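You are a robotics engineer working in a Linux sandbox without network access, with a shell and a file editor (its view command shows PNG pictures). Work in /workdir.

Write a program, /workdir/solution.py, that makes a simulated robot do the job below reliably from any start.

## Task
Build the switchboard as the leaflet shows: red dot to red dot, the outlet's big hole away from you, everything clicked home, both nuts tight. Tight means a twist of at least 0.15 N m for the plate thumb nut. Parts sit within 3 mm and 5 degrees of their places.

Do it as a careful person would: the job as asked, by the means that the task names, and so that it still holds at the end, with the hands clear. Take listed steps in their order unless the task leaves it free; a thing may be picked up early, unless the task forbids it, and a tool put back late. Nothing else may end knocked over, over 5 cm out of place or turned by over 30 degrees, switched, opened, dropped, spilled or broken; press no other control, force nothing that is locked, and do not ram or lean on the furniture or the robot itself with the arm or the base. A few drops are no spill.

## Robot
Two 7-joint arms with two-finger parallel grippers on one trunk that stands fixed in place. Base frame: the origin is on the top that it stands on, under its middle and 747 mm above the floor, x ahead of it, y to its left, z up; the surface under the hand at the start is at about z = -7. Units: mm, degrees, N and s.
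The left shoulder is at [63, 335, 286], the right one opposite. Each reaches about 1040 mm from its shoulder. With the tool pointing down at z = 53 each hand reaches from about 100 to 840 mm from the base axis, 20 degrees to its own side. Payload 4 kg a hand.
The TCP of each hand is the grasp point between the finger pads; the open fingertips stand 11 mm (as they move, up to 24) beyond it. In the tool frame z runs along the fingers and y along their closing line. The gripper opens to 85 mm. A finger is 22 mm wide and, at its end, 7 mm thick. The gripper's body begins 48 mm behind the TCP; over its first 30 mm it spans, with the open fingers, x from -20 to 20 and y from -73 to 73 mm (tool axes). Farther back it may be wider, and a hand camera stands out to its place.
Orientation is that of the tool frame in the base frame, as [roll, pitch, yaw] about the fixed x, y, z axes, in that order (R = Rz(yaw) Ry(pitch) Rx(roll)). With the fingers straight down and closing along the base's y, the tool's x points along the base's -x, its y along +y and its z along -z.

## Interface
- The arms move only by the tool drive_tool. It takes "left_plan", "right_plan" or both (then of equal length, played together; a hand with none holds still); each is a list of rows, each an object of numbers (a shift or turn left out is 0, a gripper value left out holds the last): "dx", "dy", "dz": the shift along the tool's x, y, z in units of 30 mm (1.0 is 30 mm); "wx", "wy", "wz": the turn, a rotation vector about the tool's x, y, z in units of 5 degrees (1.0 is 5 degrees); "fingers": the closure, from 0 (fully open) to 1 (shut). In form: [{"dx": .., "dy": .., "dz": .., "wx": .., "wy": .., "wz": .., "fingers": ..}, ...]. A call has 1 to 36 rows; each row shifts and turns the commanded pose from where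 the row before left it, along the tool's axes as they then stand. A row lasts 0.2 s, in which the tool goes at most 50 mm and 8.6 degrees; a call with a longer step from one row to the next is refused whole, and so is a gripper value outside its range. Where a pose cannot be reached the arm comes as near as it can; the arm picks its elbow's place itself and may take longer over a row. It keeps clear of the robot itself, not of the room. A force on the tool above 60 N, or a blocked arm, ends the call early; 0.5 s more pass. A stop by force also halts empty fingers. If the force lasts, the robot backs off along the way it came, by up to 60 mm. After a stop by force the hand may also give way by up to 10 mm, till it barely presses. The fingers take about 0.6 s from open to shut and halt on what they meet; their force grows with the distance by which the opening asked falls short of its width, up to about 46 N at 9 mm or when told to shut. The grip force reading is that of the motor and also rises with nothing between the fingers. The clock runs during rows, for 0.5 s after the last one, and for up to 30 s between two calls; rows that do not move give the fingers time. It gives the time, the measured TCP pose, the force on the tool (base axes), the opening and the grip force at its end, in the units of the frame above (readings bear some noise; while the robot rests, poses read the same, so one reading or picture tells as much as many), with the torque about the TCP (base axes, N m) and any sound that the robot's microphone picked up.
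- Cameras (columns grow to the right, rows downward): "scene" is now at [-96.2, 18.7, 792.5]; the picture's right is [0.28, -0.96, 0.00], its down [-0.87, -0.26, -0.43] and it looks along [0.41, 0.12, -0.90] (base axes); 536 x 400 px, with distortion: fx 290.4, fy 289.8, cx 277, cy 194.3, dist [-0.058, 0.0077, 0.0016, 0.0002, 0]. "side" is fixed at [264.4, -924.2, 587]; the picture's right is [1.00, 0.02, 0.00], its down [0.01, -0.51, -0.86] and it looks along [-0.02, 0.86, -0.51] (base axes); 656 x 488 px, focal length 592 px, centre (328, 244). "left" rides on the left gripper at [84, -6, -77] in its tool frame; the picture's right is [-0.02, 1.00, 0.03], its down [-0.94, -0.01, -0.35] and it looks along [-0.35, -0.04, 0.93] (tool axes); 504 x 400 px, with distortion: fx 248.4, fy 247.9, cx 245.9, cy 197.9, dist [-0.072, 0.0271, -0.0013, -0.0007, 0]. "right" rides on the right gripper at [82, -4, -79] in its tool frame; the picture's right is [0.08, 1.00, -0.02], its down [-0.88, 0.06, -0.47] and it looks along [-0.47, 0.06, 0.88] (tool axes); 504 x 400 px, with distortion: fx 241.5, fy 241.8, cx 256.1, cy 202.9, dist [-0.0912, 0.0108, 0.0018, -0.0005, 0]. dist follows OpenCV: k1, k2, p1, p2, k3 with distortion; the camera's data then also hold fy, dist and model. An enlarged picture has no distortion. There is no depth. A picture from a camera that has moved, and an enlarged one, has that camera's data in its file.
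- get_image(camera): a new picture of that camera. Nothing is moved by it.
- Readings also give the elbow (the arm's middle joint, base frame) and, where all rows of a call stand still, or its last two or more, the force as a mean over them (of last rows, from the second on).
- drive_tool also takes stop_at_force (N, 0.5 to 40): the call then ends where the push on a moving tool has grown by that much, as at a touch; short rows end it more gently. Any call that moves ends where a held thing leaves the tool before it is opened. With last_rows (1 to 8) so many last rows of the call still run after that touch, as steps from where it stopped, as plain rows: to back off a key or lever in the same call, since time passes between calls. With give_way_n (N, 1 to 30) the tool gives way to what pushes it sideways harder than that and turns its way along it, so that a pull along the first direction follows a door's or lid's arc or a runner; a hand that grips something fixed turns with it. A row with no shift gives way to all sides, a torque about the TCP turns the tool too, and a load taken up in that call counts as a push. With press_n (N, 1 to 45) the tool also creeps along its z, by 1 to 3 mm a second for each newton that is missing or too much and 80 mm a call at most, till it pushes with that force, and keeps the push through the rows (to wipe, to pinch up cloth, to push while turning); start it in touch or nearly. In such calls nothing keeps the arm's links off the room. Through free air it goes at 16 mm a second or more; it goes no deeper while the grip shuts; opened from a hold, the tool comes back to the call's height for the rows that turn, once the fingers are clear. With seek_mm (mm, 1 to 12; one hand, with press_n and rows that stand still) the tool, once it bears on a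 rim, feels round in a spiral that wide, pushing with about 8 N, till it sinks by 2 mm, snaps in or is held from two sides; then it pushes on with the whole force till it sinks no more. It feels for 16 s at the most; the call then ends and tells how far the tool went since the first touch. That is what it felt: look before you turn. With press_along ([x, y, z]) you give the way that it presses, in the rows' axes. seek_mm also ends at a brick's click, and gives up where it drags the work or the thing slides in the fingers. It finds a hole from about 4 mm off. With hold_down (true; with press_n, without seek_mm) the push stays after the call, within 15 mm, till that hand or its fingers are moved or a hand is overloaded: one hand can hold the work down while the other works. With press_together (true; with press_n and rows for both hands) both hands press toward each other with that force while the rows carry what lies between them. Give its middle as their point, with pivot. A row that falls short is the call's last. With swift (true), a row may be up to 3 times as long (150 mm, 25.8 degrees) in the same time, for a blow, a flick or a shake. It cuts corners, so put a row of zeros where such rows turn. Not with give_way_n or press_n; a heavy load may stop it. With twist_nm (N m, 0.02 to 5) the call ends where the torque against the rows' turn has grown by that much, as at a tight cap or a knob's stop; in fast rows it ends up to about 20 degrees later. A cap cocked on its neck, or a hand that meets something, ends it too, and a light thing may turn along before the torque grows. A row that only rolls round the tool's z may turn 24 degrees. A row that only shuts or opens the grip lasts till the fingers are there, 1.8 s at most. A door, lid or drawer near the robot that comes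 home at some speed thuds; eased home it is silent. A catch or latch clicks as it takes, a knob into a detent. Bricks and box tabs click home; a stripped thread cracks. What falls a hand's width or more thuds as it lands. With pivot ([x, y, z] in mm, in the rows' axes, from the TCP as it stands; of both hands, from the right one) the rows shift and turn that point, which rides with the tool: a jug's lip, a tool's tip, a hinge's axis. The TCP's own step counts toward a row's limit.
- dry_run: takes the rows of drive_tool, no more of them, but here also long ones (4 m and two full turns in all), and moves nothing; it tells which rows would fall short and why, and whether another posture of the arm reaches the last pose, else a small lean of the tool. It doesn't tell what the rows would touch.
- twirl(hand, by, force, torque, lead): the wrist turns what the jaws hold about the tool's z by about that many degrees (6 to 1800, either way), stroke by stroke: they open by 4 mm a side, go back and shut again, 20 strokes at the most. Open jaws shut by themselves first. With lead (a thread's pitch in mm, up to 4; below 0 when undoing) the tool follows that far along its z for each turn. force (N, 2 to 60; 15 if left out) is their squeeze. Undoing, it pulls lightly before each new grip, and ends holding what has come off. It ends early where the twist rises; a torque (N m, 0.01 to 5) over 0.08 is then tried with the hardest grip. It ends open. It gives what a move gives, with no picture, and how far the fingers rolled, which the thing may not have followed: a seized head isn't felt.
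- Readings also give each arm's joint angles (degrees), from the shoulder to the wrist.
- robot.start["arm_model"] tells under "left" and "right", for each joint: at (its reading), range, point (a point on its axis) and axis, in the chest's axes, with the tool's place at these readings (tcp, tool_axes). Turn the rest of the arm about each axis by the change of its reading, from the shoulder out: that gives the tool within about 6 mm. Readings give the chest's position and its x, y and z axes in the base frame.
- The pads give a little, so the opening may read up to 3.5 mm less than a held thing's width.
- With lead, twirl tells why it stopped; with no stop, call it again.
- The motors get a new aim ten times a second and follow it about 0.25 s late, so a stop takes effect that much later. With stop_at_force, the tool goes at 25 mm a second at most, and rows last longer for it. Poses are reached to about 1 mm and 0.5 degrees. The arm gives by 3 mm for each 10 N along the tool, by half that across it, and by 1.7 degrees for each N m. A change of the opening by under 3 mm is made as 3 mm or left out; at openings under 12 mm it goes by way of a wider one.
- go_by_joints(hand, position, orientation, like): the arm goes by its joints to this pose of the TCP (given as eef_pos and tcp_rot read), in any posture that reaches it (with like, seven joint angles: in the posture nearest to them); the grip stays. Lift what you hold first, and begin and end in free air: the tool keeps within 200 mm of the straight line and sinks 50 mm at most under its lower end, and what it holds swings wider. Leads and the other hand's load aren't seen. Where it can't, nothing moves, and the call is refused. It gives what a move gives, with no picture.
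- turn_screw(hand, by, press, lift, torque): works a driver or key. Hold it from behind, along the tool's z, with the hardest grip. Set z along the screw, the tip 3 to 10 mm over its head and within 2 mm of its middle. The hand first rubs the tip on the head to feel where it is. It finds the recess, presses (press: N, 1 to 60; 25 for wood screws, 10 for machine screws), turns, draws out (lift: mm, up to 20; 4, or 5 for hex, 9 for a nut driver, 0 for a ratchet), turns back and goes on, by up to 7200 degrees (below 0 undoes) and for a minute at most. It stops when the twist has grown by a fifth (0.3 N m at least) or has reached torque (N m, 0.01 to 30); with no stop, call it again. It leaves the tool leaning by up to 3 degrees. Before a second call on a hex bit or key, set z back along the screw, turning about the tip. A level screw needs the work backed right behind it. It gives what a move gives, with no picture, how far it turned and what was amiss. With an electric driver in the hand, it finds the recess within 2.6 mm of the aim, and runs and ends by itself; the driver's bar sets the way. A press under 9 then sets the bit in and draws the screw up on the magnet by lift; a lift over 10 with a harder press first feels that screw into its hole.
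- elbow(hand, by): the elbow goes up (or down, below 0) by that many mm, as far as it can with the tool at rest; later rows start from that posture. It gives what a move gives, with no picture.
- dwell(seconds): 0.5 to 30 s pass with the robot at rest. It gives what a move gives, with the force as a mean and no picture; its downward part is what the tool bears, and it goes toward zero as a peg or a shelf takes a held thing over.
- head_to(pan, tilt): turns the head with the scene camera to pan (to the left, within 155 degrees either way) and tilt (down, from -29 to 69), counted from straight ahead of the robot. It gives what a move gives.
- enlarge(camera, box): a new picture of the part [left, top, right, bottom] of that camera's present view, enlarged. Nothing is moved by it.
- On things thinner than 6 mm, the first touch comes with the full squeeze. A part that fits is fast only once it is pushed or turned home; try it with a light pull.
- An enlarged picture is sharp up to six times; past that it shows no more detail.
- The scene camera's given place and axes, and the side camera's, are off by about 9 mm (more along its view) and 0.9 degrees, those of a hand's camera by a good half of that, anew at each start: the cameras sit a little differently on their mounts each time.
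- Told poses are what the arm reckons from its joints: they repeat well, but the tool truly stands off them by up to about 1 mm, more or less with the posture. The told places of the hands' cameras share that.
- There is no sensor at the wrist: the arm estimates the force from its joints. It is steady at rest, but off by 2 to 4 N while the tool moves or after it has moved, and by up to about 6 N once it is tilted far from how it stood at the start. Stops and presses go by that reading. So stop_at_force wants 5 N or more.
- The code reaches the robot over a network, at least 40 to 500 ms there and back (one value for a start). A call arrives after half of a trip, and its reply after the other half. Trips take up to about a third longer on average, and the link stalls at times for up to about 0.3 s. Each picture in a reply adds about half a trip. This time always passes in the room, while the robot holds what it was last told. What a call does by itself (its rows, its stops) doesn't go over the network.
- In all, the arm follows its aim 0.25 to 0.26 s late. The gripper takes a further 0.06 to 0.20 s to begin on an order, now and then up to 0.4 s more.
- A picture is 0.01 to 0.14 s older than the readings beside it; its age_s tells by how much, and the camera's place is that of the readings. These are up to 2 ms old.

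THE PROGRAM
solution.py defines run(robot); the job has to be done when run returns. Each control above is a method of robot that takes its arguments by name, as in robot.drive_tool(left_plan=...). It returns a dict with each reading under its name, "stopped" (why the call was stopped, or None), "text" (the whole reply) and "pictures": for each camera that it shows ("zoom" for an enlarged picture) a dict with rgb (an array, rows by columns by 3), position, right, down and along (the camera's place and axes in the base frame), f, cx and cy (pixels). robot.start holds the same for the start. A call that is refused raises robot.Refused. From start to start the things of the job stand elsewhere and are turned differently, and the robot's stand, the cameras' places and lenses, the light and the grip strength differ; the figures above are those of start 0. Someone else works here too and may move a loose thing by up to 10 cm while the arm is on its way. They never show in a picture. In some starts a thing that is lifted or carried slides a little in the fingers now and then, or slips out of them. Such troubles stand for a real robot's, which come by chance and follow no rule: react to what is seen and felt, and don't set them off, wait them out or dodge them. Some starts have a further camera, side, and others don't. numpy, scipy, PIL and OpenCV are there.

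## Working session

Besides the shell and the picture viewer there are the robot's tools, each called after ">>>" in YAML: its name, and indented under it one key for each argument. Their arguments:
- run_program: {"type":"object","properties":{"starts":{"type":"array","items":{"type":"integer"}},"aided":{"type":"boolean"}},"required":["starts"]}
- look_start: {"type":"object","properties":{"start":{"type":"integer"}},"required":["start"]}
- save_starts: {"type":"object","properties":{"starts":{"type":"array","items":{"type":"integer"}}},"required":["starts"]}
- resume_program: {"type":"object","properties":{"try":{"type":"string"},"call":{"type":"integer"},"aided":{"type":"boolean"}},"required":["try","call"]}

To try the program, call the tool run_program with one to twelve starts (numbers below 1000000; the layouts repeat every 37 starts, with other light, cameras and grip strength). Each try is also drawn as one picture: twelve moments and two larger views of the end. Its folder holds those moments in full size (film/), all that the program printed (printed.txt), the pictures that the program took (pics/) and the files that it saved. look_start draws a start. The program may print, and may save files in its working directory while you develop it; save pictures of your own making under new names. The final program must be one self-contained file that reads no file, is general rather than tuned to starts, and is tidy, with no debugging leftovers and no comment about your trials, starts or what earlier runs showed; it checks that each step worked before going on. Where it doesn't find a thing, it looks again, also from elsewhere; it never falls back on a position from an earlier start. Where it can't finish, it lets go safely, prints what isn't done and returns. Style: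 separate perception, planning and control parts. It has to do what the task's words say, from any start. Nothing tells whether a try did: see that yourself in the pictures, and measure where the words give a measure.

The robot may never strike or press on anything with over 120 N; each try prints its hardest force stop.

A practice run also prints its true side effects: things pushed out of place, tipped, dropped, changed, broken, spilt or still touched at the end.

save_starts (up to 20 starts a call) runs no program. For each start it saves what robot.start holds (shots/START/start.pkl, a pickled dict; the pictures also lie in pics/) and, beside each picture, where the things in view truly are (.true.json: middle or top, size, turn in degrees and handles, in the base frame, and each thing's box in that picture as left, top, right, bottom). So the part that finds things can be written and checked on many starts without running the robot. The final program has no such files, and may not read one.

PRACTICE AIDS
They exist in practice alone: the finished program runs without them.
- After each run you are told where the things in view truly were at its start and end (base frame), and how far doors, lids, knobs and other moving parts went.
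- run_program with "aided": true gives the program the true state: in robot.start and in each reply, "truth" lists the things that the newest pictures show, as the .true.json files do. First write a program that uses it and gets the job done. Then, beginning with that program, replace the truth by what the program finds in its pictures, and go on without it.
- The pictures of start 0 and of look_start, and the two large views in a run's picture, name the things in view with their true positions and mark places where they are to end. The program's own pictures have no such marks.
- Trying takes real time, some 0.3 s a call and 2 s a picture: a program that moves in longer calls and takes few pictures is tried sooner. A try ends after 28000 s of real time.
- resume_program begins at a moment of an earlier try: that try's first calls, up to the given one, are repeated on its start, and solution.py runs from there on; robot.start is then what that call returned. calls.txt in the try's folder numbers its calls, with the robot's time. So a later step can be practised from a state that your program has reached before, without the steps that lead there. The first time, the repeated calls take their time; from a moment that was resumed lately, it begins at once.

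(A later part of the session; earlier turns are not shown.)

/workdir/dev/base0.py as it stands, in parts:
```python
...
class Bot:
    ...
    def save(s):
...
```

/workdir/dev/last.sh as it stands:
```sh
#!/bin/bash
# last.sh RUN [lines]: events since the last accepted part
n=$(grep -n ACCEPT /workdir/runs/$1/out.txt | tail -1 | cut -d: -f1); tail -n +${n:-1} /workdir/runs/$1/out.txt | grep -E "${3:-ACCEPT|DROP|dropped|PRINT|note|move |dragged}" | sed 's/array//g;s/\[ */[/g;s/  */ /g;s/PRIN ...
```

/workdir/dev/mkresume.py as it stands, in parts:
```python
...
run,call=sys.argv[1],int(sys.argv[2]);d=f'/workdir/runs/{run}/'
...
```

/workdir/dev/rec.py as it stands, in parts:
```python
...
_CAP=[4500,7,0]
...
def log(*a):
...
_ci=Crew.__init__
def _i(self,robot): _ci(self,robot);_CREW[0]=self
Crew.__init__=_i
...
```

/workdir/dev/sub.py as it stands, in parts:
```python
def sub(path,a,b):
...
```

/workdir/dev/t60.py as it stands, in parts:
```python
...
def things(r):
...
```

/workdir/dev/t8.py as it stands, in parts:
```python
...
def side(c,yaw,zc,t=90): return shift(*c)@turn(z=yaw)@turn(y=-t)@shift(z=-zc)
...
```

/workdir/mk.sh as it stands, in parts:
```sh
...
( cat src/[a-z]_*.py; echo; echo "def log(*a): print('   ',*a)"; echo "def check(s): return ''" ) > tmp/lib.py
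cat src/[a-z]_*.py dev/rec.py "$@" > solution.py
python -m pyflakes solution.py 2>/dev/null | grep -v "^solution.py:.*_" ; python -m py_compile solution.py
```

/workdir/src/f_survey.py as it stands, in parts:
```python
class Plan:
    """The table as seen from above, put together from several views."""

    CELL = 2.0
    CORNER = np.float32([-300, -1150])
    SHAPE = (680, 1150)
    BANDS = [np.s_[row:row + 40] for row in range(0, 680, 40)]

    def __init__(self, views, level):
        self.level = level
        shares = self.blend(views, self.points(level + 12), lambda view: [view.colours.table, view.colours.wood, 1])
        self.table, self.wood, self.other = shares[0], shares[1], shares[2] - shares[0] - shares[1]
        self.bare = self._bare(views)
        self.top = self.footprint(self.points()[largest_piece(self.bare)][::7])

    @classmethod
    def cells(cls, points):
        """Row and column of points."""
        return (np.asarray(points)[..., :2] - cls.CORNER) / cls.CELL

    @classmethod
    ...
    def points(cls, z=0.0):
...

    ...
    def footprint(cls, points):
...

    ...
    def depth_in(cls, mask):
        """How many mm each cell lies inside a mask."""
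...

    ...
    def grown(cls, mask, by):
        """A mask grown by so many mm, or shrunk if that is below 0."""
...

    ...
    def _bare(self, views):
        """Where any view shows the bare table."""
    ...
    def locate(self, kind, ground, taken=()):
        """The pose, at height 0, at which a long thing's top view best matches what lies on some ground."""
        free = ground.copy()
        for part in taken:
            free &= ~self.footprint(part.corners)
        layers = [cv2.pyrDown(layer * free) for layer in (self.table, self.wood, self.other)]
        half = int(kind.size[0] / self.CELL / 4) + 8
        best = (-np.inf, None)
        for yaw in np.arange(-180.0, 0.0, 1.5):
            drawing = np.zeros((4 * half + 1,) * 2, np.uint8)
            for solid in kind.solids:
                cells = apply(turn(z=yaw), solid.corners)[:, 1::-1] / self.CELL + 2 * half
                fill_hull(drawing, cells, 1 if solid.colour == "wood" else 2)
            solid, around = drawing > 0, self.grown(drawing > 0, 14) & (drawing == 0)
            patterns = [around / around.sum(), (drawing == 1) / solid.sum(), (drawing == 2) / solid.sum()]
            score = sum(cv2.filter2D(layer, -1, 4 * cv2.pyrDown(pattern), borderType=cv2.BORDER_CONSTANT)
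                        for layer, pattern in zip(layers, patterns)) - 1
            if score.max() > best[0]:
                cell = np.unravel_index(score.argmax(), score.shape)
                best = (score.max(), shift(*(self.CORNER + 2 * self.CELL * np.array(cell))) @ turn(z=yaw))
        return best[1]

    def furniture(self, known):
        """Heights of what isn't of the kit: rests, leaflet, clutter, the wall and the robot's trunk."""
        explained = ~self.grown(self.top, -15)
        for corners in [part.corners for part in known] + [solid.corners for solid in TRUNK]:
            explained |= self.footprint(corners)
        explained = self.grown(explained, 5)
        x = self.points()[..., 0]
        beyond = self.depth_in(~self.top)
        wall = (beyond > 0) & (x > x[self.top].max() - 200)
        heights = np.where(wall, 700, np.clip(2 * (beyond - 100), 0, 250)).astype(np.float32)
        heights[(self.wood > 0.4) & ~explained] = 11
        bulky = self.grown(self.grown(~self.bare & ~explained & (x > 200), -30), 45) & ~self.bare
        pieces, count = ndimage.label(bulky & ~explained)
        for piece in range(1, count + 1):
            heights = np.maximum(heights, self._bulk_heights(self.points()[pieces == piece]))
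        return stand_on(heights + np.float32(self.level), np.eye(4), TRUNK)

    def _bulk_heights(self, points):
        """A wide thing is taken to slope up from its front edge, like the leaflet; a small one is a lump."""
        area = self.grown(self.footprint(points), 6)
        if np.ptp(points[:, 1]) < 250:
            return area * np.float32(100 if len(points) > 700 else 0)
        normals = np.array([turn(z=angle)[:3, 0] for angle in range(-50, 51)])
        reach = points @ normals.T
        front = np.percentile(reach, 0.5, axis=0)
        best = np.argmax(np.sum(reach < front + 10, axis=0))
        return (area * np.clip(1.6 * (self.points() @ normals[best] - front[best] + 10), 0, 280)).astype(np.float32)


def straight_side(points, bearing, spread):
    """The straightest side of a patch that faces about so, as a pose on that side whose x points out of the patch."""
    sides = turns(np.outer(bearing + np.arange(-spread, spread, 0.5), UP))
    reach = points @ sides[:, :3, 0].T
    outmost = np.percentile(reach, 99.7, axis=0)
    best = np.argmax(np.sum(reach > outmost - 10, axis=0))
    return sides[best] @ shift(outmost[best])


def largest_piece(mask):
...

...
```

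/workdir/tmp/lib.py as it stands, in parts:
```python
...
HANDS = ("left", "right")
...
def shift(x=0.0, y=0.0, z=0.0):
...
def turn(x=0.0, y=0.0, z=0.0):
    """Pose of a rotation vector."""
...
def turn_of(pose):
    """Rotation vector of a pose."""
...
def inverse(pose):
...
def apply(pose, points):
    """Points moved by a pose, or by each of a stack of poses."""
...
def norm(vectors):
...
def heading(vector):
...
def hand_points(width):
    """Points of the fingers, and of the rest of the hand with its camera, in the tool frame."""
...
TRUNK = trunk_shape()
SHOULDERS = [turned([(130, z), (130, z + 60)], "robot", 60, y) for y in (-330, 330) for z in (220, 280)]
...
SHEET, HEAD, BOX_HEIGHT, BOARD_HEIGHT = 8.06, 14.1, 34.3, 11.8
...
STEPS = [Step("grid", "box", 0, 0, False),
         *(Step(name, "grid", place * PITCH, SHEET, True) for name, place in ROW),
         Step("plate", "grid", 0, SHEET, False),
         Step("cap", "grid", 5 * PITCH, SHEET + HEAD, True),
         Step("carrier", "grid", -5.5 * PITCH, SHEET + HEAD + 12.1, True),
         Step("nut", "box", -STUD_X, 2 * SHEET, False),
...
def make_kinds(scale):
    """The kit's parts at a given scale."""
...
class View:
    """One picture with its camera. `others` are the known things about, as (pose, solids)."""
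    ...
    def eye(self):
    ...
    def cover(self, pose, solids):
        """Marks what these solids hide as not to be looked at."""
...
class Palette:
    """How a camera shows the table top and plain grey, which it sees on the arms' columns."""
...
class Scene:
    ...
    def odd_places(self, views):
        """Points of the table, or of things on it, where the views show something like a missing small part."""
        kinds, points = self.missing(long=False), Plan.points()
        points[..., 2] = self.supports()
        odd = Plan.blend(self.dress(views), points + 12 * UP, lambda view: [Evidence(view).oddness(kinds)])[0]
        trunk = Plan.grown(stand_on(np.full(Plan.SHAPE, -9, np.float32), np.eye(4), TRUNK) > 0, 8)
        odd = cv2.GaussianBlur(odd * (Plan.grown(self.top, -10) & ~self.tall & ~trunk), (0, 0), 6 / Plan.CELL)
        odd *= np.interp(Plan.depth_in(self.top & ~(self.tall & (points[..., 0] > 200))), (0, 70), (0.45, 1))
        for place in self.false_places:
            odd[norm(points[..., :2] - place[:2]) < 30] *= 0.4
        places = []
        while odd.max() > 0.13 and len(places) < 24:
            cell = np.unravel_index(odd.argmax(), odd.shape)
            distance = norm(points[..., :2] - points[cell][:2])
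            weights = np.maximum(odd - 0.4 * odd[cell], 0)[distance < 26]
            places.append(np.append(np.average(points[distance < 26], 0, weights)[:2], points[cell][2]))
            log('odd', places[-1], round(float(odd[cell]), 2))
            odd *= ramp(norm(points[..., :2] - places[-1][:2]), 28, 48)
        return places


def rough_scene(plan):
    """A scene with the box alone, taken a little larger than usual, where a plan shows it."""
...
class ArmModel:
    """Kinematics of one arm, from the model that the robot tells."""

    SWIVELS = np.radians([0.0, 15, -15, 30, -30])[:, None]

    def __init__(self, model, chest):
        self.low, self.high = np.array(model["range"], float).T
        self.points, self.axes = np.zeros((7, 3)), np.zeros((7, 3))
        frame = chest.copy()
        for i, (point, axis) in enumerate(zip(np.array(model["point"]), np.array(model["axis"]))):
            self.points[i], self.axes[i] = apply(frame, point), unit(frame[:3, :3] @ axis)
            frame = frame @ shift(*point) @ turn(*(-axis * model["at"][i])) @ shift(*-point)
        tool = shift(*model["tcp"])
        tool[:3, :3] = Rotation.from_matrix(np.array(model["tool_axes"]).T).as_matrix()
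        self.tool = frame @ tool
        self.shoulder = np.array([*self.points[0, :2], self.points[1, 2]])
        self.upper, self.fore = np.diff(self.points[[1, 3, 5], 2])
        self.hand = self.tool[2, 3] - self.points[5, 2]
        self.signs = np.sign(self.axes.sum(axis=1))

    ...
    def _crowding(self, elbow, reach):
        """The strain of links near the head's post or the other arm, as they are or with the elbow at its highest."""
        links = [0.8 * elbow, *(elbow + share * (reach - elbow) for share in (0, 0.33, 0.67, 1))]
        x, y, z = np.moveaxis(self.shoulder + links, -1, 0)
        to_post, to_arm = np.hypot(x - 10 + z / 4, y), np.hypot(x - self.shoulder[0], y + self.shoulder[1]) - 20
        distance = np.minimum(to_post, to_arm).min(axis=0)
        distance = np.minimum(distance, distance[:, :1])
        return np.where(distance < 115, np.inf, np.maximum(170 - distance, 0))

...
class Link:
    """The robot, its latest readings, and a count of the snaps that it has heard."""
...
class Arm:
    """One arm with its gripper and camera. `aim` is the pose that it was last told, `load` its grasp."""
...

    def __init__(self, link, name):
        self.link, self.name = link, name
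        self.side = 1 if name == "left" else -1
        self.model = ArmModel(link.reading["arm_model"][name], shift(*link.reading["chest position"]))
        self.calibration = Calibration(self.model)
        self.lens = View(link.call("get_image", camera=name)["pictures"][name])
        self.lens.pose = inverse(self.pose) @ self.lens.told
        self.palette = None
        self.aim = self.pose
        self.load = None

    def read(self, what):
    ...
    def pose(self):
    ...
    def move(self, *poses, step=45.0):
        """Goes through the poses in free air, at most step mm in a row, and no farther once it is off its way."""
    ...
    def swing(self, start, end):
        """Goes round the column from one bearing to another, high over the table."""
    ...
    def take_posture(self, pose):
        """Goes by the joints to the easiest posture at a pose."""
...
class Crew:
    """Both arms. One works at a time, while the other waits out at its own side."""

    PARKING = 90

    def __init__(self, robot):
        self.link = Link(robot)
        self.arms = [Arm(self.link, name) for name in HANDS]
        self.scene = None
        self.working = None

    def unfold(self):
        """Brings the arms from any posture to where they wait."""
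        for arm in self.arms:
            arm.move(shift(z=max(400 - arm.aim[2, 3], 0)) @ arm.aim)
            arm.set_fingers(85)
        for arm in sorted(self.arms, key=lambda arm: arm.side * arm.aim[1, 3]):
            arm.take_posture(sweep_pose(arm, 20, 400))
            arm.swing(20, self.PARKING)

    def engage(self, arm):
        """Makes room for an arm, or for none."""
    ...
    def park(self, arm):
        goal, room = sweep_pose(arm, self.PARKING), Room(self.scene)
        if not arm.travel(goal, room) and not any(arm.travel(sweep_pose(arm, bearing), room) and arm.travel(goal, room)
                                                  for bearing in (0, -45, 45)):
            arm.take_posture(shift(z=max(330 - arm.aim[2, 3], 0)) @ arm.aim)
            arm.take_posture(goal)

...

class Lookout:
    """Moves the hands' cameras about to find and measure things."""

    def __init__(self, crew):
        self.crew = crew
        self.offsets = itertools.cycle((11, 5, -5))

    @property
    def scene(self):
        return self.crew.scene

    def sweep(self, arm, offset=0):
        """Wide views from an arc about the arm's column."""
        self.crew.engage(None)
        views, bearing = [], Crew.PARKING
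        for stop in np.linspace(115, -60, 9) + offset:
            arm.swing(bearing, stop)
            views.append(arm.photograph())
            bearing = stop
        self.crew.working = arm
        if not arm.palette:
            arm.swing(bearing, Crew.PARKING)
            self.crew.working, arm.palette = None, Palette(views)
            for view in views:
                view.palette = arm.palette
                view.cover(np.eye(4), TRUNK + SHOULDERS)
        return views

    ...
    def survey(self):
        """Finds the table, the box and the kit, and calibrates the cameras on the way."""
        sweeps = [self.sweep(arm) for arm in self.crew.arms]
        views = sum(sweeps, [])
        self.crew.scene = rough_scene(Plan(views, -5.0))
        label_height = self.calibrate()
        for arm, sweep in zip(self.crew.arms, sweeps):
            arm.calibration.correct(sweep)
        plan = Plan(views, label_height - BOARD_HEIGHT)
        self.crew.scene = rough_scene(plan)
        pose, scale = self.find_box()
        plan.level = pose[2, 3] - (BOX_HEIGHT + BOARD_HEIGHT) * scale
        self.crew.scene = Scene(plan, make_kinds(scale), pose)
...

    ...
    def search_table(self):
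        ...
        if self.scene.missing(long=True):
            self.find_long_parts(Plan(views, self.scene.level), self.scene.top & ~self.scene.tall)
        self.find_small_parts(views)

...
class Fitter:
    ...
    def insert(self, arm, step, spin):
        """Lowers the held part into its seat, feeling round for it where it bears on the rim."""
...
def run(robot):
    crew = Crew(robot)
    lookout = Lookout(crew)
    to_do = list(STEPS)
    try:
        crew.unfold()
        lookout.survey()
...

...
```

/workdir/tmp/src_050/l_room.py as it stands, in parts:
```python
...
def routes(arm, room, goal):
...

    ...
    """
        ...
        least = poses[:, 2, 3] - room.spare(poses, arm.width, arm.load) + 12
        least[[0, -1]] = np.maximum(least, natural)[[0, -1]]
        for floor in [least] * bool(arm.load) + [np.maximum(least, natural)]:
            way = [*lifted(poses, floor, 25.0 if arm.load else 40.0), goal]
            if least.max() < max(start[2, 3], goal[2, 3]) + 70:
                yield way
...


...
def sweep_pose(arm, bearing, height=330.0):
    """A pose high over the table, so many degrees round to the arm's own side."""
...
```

View /workdir/tmp/m.png

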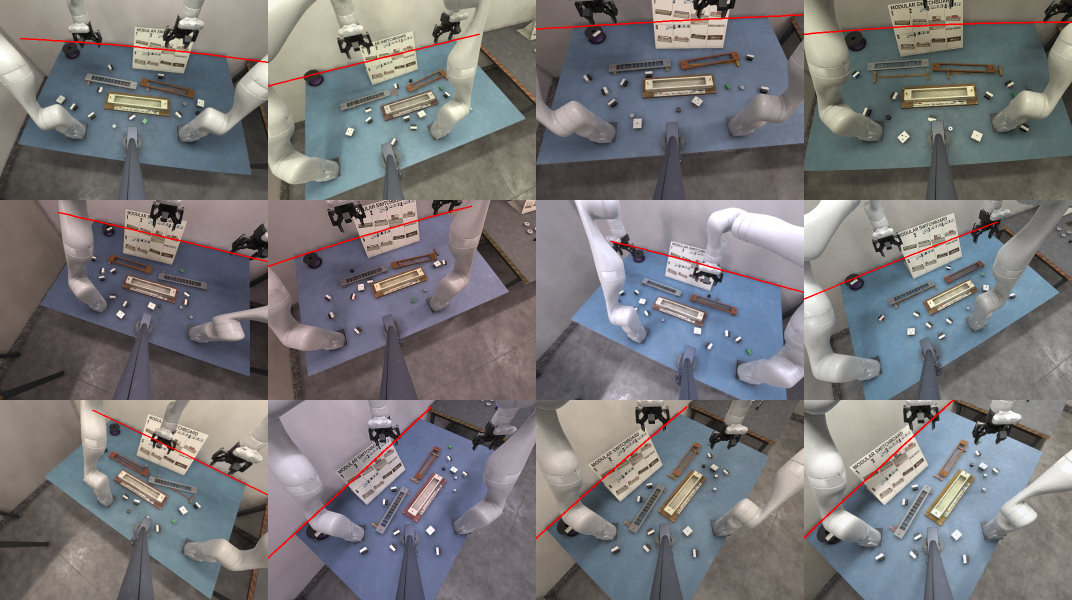

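```bash
cd /workdir && export OMP_NUM_THREADS=1 && python - <<'E'
import sys; sys.path.insert(0,'dev')
from sub import sub
sub('f_survey','''    """The table as seen from above, put together from several views."""
''','''    """The table as seen from above, put together from several views. A rougher overview fills their gaps.

    `wall` is a pose on the table's far edge, with its x pointing into the wall behind it.
    """
''')
sub('f_survey','''    def __init__(self, views, level):
        self.level = level
''','''    def __init__(self, views, level, overview=None):
        self.level, self.wall = level, overview.wall if overview else np.eye(4)
''')
sub('f_survey','''        self.bare = self._bare(views)
        self.top = self.footprint(self.points()[largest_piece(self.bare)][::7])
''','''        self.bare = self._bare(views)
        if overview:
            self.bare |= self.grown(overview.bare, -30)
        self.top = self.footprint(self.points()[largest_piece(self.bare)][::7])
        if not overview:
            box = self.locate(make_kinds(1.04)["box"], self.top)
            self.wall = straight_side(self.points()[self.bare & self.top][::5], heading(box[:3, 1]), 35)
''')
sub('f_survey','for yaw in np.arange(-180.0, 0.0, 1.5):','for yaw in heading(self.wall[:3, 0]) + np.arange(-195.0, 15.0, 1.5):')
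sub('f_survey','''        x = self.points()[..., 0]
        beyond = self.depth_in(~self.top)
        wall = (beyond > 0) & (x > x[self.top].max() - 200)
        heights = np.where(wall, 700, np.clip(2 * (beyond - 100), 0, 250)).astype(np.float32)
''','''        to_wall, beyond = before(self.wall, self.points()), self.depth_in(~self.top)
        heights = np.where(to_wall < 20, 2000, np.clip(2 * (beyond - 100), 0, 250)).astype(np.float32)
'''.replace('before(','in_front('))
sub('f_survey','''        bulky = self.grown(self.grown(~self.bare & ~explained & (x > 200), -30), 45) & ~self.bare
''','''        ahead = (self.points()[..., 0] > 200) | (to_wall < 230)
        bulky = self.grown(self.grown(~self.bare & ~explained & ahead, -30), 45) & ~self.bare
''')
sub('f_survey','''        if np.ptp(points[:, 1]) < 250:
''','''        if np.ptp(points @ self.wall[:3, 1]) < 250:
''')
sub('f_survey','''        normals = np.array([turn(z=angle)[:3, 0] for angle in range(-50, 51)])
        reach = points @ normals.T
        front = np.percentile(reach, 0.5, axis=0)
        best = np.argmax(np.sum(reach < front + 10, axis=0))
        return (area * np.clip(1.6 * (self.points() @ normals[best] - front[best] + 10), 0, 280)).astype(np.float32)
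''','''        front = straight_side(points[::3], heading(-self.wall[:3, 0]), 45)
        return (area * np.clip(1.6 * (10 - in_front(front, self.points()) * -1), 0, 280)).astype(np.float32)
'''.replace('(10 - in_front(front, self.points()) * -1)','(in_front(front, self.points()) + 10)'))
sub('f_survey','''def straight_side(''','''def in_front(side, points):
    """How far points lie within a straight side."""
    return (side[:3, 3] - points) @ side[:3, 0]


def straight_side(''')
sub('k_kin','''    """Kinematics of one arm, from the model that the robot tells."""
''','''    """Kinematics of one arm, from the model that the robot tells, and the wall that it has to keep off."""
''')
sub('k_kin','''    def __init__(self, model, chest):
''','''    def __init__(self, model, chest, wall):
        self.wall = wall
''')
sub('k_kin','''        """The strain of links near the head's post or the other arm, as they are or with the elbow at its highest."""
''','''        """The strain of links near the post, the other arm or the wall, as they are or with the elbow right up."""
''')
sub('k_kin','''        distance = np.minimum(to_post, to_arm).min(axis=0)
''','''        distance = np.min([to_post, to_arm, in_front(self.wall, self.shoulder + links)], axis=(0, 1))
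''')
sub('l_room','''        least[[0, -1]] = np.maximum(least, natural)[[0, -1]]
''','''        least[[0, -1]] = np.maximum(least, natural)[[0, -1]]
        if least.max() > 550:
            continue
''')
s=open('src/l_room.py').read()
open('src/l_room.py','w').write(s+'''

def widest_bearing(arm):
    """How far round to its own side an arm can sweep without coming near the wall."""
    for bearing in range(-50, 130, 2):
        if in_front(arm.model.wall, apply(sweep_pose(arm, bearing), hand_points(85)[1])).min() < 70:
            break
    return bearing
''')
sub('p_arm','''    def __init__(self, link, name):
''','''    def __init__(self, link, name, wall):
''')
sub('p_arm','''shift(*link.reading["chest position"]))
''','''shift(*link.reading["chest position"]), wall)
        self.parking = min(widest_bearing(self), 90)
''')
sub('q_look','''    PARKING = 90

    def __init__(self, robot):
        self.link = Link(robot)
        self.arms = [Arm(self.link, name) for name in HANDS]
''','''    def __init__(self, link, wall):
        self.link = link
        self.arms = [Arm(link, name, wall) for name in HANDS]
''')
sub('q_look','''        for arm in sorted(self.arms, key=lambda arm: arm.side * arm.aim[1, 3]):
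            arm.take_posture(sweep_pose(arm, 20, 400))
            arm.swing(20, self.PARKING)
''','''        for arm in sorted(self.arms, key=lambda arm: arm.side * arm.aim[1, 3]):
            bearing = min(20, arm.parking - 15)
            arm.take_posture(sweep_pose(arm, bearing, 400))
            arm.swing(bearing, arm.parking)
''')
sub('q_look','sweep_pose(arm, self.PARKING), Room','sweep_pose(arm, arm.parking), Room')
sub('q_look','''class Lookout:
    """Moves the hands' cameras about to find and measure things."""

    def __init__(self, crew):
        self.crew = crew
''','''def look_over(link):
    """A rough plan of the table from the head's camera, for which no arm has to move."""
    views = []
    for pan in (30, -30, 0):
        link.call("head_to", pan=pan, tilt=64)
        views.append(View(link.call("get_image", camera="scene")["pictures"]["scene"]))
    palette = Palette(views)
    for view in views:
        view.palette = palette
        view.cover(np.eye(4), TRUNK + SHOULDERS)
    return Plan(views, -5.0)


class Lookout:
    """Moves the hands' cameras about to find and measure things."""

    def __init__(self, crew, overview):
        self.crew, self.overview = crew, overview
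''')
sub('q_look','''        views, bearing = [], Crew.PARKING
        for stop in np.linspace(115, -60, 9) + offset:
''','''        views, bearing, widest = [], arm.parking, min(115 + offset, widest_bearing(arm))
        for stop in np.linspace(widest, offset - 60, 5 + max(widest, 0) // 27):
''')
sub('q_look','arm.swing(bearing, Crew.PARKING)','arm.swing(bearing, arm.parking)')
sub('q_look','rough_scene(Plan(views, -5.0))','rough_scene(Plan(views, self.overview.level, self.overview))')
sub('q_look','Plan(views, label_height - BOARD_HEIGHT)','Plan(views, label_height - BOARD_HEIGHT, self.overview)')
sub('q_look','Plan(views, self.scene.level), self.scene.top','Plan(views, self.scene.level, self.overview), self.scene.top')
sub('h_scene','~(self.tall & (points[..., 0] > 200))','~(self.tall & ~trunk)')
sub('s_job','''    crew = Crew(robot)
    lookout = Lookout(crew)
    to_do = list(STEPS)
    try:
''','''    link, to_do = Link(robot), list(STEPS)
    try:
        overview = look_over(link)
        crew = Crew(link, overview.wall)
        lookout = Lookout(crew, overview)
''')
sub('dev/rec.py','def _i(self,robot): _ci(self,robot);_CREW[0]=self',"def _i(self,link,wall): _ci(self,link,wall);_CREW[0]=self;np.save('wall.npy',wall);log('WALL',heading(wall[:3,0]),norm(wall[:3,3]),[a.parking for a in self.arms])")
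E
sed -i 's/in_front(/depth_from(/g' src/*.py && sed -i 's/"""How far points lie within a straight side."""/"""How far points lie on the inner side of a straight side."""/' src/f_survey.py
cat > tmp/x_cap.py <<'E'
_CAP[1]=14
_tla=truer_look_alike
def truer_look_alike(view,part,kinds):
    r=_tla(view,part,kinds)
    if r: log('TRUER',view.id,part.kind.name,r[0].name,turn_of(inverse(part.pose)@r[1]),round(part.pose[2,2],2))
    return r
E
./mk.sh tmp/x_cap.py; grep -n "PARKING\|Crew(" src/*.py dev/mkresume.py dev/data.py
```

```text
src/s_job.py:28:        crew = Crew(link, overview.wall)
dev/mkresume.py:12:    crew=Crew(robot);sc=crew.scene=Scene.__new__(Scene);sc.level=S['level'];sc.kinds=make_kinds(S['scale'])
```

>>> run_program:
  starts: [23,21]
  aided: true

```text
start 23: the program ran to its end; ended at 2567 s after 1068 calls; force stops 0; side effects: none; picture: runs/052_start23/film.png
truly, at the start (base frame, mm): module grid middle [212.0, 99.0, 9.0], turned -31.0 degrees; face plate middle [594.0, -188.0, 7.0], turned -34.0 degrees; fuse module middle [53.0, 82.0, 6.0], turned 27.0 degrees; indicator module middle [262.0, 155.0, 6.0], turned -94.0 degrees; outlet module middle [492.0, -370.0, 10.0], turned 45.0 degrees; switch module middle [-36.0, 101.0, 6.0], turned -49.0 degrees; switch module middle [615.0, -362.0, 6.0], turned -78.0 degrees; switch module middle [-44.0, 276.0, 6.0], turned -154.0 degrees; switch module middle [457.0, -453.0, 6.0], turned -60.0 degrees; switch module middle [362.0, 94.0, 6.0], turned -171.0 degrees; bell push module middle [-75.0, -161.0, 6.0], turned -93.0 degrees; fan regulator module middle [46.0, -129.0, 15.0], turned -51.0 degrees; fuse carrier middle [744.0, -393.0, 2.0], turned 128.0 degrees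; regulator cap middle [522.0, -302.0, 3.0], turned -152.0 degrees; plate thumb nut middle [321.0, -343.0, 3.0], turned 98.0 degrees; plate thumb nut middle [426.0, -374.0, 3.0], turned -122.0 degrees
truly, at the end (base frame, mm): module grid middle [295.0, -131.0, 44.0], turned -39.0 degrees; face plate middle [296.0, -131.0, 52.0], turned -39.0 degrees; fuse module middle [198.0, -51.0, 49.0], turned -39.0 degrees; indicator module middle [216.0, -65.0, 48.0], turned -39.0 degrees; outlet module middle [242.0, -88.0, 47.0], turned -39.0 degrees; switch module middle [322.0, -153.0, 49.0], turned -39.0 degrees; switch module middle [305.0, -138.0, 49.0], turned -39.0 degrees; switch module middle [340.0, -167.0, 49.0], turned -39.0 degrees; switch module middle [287.0, -124.0, 49.0], turned -39.0 degrees; switch module middle [269.0, -109.0, 49.0], turned -40.0 degrees; bell push module middle [358.0, -182.0, 49.0], turned -39.0 degrees; fan regulator module middle [384.0, -204.0, 52.0], turned -39.0 degrees; fuse carrier middle [198.0, -51.0, 72.0], turned 141.0 degrees; regulator cap middle [384.0, -204.0, 70.0], turned -125.0 degrees; plate thumb nut middle [168.0, -28.0, 64.0], turned 150.0 degrees; plate thumb nut middle [422.0, -235.0, 64.0], turned 119.0 degrees
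The switchboard is built.

start 21: the program ran to its end; ended at 2752 s after 1461 calls; force stops 0; side effects: none; picture: runs/052_start21/film.png
truly, at the start (base frame, mm): module grid middle [430.0, 251.0, 1.0], turned -107.0 degrees; face plate middle [423.0, -280.0, 4.0], turned -97.0 degrees; fuse module middle [271.0, -237.0, 1.0], turned -141.0 degrees; indicator module middle [362.0, 533.0, 1.0], turned -6.0 degrees; outlet module middle [75.0, 220.0, 5.0], turned 54.0 degrees; switch module middle [390.0, -41.0, 1.0], turned 41.0 degrees; switch module middle [168.0, 120.0, 1.0], turned 177.0 degrees; switch module middle [324.0, -143.0, 1.0], turned -167.0 degrees; switch module middle [515.0, 256.0, 1.0], turned 13.0 degrees; switch module middle [250.0, -419.0, 1.0], turned 125.0 degrees; bell push module middle [213.0, 434.0, 1.0], turned 105.0 degrees; fan regulator module middle [91.0, -16.0, 10.0], turned -77.0 degrees; fuse carrier middle [81.0, 64.0, -3.0], turned -80.0 degrees; regulator cap middle [497.0, 56.0, -2.0], turned 77.0 degrees; plate thumb nut middle [125.0, -285.0, -2.0], turned -27.0 degrees; plate thumb nut middle [220.0, 352.0, -2.0], turned 40.0 degrees
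truly, at the end (base frame, mm): module grid middle [292.0, 87.0, 38.0], turned -91.0 degrees; face plate middle [370.0, -32.0, 27.0], turned 52.0 degrees; fuse module middle [295.0, 212.0, 44.0], turned -91.0 degrees; indicator module middle [294.0, 190.0, 43.0], turned -91.0 degrees; outlet module middle [293.0, 155.0, 41.0], turned -91.0 degrees; switch module middle [291.0, 53.0, 44.0], turned -91.0 degrees; switch module middle [293.0, 121.0, 44.0], turned -91.0 degrees; switch module middle [292.0, 76.0, 44.0], turned -91.0 degrees; switch module middle [292.0, 99.0, 44.0], turned -91.0 degrees; switch module middle [291.0, 31.0, 44.0], turned -91.0 degrees; bell push module middle [290.0, 8.0, 44.0], turned -91.0 degrees; fan regulator module middle [289.0, -26.0, 47.0], turned -91.0 degrees; fuse carrier middle [81.0, 64.0, -3.0], turned -80.0 degrees; regulator cap middle [497.0, 56.0, -2.0], turned 77.0 degrees; plate thumb nut middle [125.0, -285.0, -2.0], turned -27.0 degrees; plate thumb nut middle [220.0, 352.0, -2.0], turned 40.0 degrees
DEV CAP
```

```bash
cd /workdir && dev/last.sh 052_start21 120 | cut -c1-220
```

```text
[2277 c1138] ACCEPT regulator
[2280 c1140] move plate left 5.3 final lean 11 w 58 78 togo 0.0
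[2299 c1151]  the plate slipped in the left hand.
[2334 c1174] note plate [369.5 -31.9 27.2] 56 m 0.48 s 0.96 T [-0.5 0.1 0.2] tilt 56
[2334 c1174]  no hand can take the plate as it lies.
[2373 c1197] note plate [369.4 -32.2 26.5] 56 m 0.43 s 0.92 T [-0.6 -0.2 -0.5] tilt 56
[2373 c1197]  no hand can take the plate as it lies.
[2404 c1219] note plate [369.2 -32. 26.8] 55 m 0.46 s 0.93 T [-0.8 0. -0.2] tilt 56
[2404 c1219]  no hand can take the plate as it lies.
[2433 c1241] note plate [369.3 -31.9 26.7] 55 m 0.46 s 0.91 T [-0.7 0.1 -0.3] tilt 56
[2433 c1241]  no hand can take the plate as it lies.
[2462 c1263] note plate [369.2 -31.8 27.1] 55 m 0.46 s 0.96 T [-0.8 0.2 0.1] tilt 56
[2462 c1263]  no hand can take the plate as it lies.
[2494 c1285] note plate [369.2 -31.9 26.3] 55 m 0.45 s 0.88 T [-0.8 0.1 -0.7] tilt 56
[2494 c1285]  no hand can take the plate as it lies.
[2523 c1307] note plate [369.2 -32. 27.1] 55 m 0.46 s 0.96 T [-0.8 -0. 0.1] tilt 56
[2523 c1307]  no hand can take the plate as it lies.
[2556 c1329] note plate [369.5 -32.2 26.6] 56 m 0.44 s 0.93 T [-0.5 -0.2 -0.4] tilt 56
[2556 c1329]  no hand can take the plate as it lies.
[2589 c1351] note plate [369.4 -32. 26.7] 55 m 0.46 s 0.91 T [-0.6 0. -0.3] tilt 56
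[2589 c1351]  no hand can take the plate as it lies.
[2618 c1373] note plate [369.3 -31.9 27.3] 55 m 0.46 s 0.94 T [-0.7 0.1 0.3] tilt 56
[2618 c1373]  no hand can take the plate as it lies.
[2651 c1395] note plate [369.5 -32.2 26.8] 56 m 0.45 s 0.94 T [-0.5 -0.2 -0.2] tilt 56
[2651 c1395]  no hand can take the plate as it lies.
[2684 c1417] note plate [369.3 -31.8 26.9] 55 m 0.46 s 0.93 T [-0.7 0.2 -0.1] tilt 56
[2684 c1417]  no hand can take the plate as it lies.
[2718 c1439] note plate [369.3 -31.9 27.2] 56 m 0.45 s 0.88 T [-0.7 0.1 0.2] tilt 56
[2718 c1439]  no hand can take the plate as it lies.
[2752 c1461] note plate [369.1 -32.1 26.5] 55 m 0.45 s 0.93 T [-0.9 -0.1 -0.5] tilt 56
[2752 c1461]  no hand can take the plate as it lies.
[2752 c1462] PRINT DEV CAP
```

```bash
cd /workdir && wc -l src/* && grep -n "TRUER\|misjudged\|WALL" runs/052_start21/out.txt | cut -c1-250 | head -40; ls runs/052_start21 | head -20
```

```text
   121 src/a_head.py
   245 src/b_solid.py
   132 src/c_view.py
    85 src/d_calib.py
   137 src/e_fit.py
   182 src/f_survey.py
   310 src/g_recognise.py
   148 src/h_scene.py
    88 src/k_kin.py
   154 src/l_room.py
   290 src/n_plan.py
   218 src/p_arm.py
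   259 src/q_look.py
   315 src/r_handle.py
    38 src/s_job.py
  2722 total
1:[5 c8] WALL -0.9999999999999925 817.153744041126 [90, 90]
calls.txt
cov.txt
film
film.png
maps.npz
out.txt
pics
printed.txt
s0400.pkl
s0435.pkl
s0452.pkl
s0527.pkl
s0542.pkl
s0558.pkl
s0582.pkl
s0603.pkl
s0624.pkl
s0695.pkl
s0720.pkl
s0736.pkl
```

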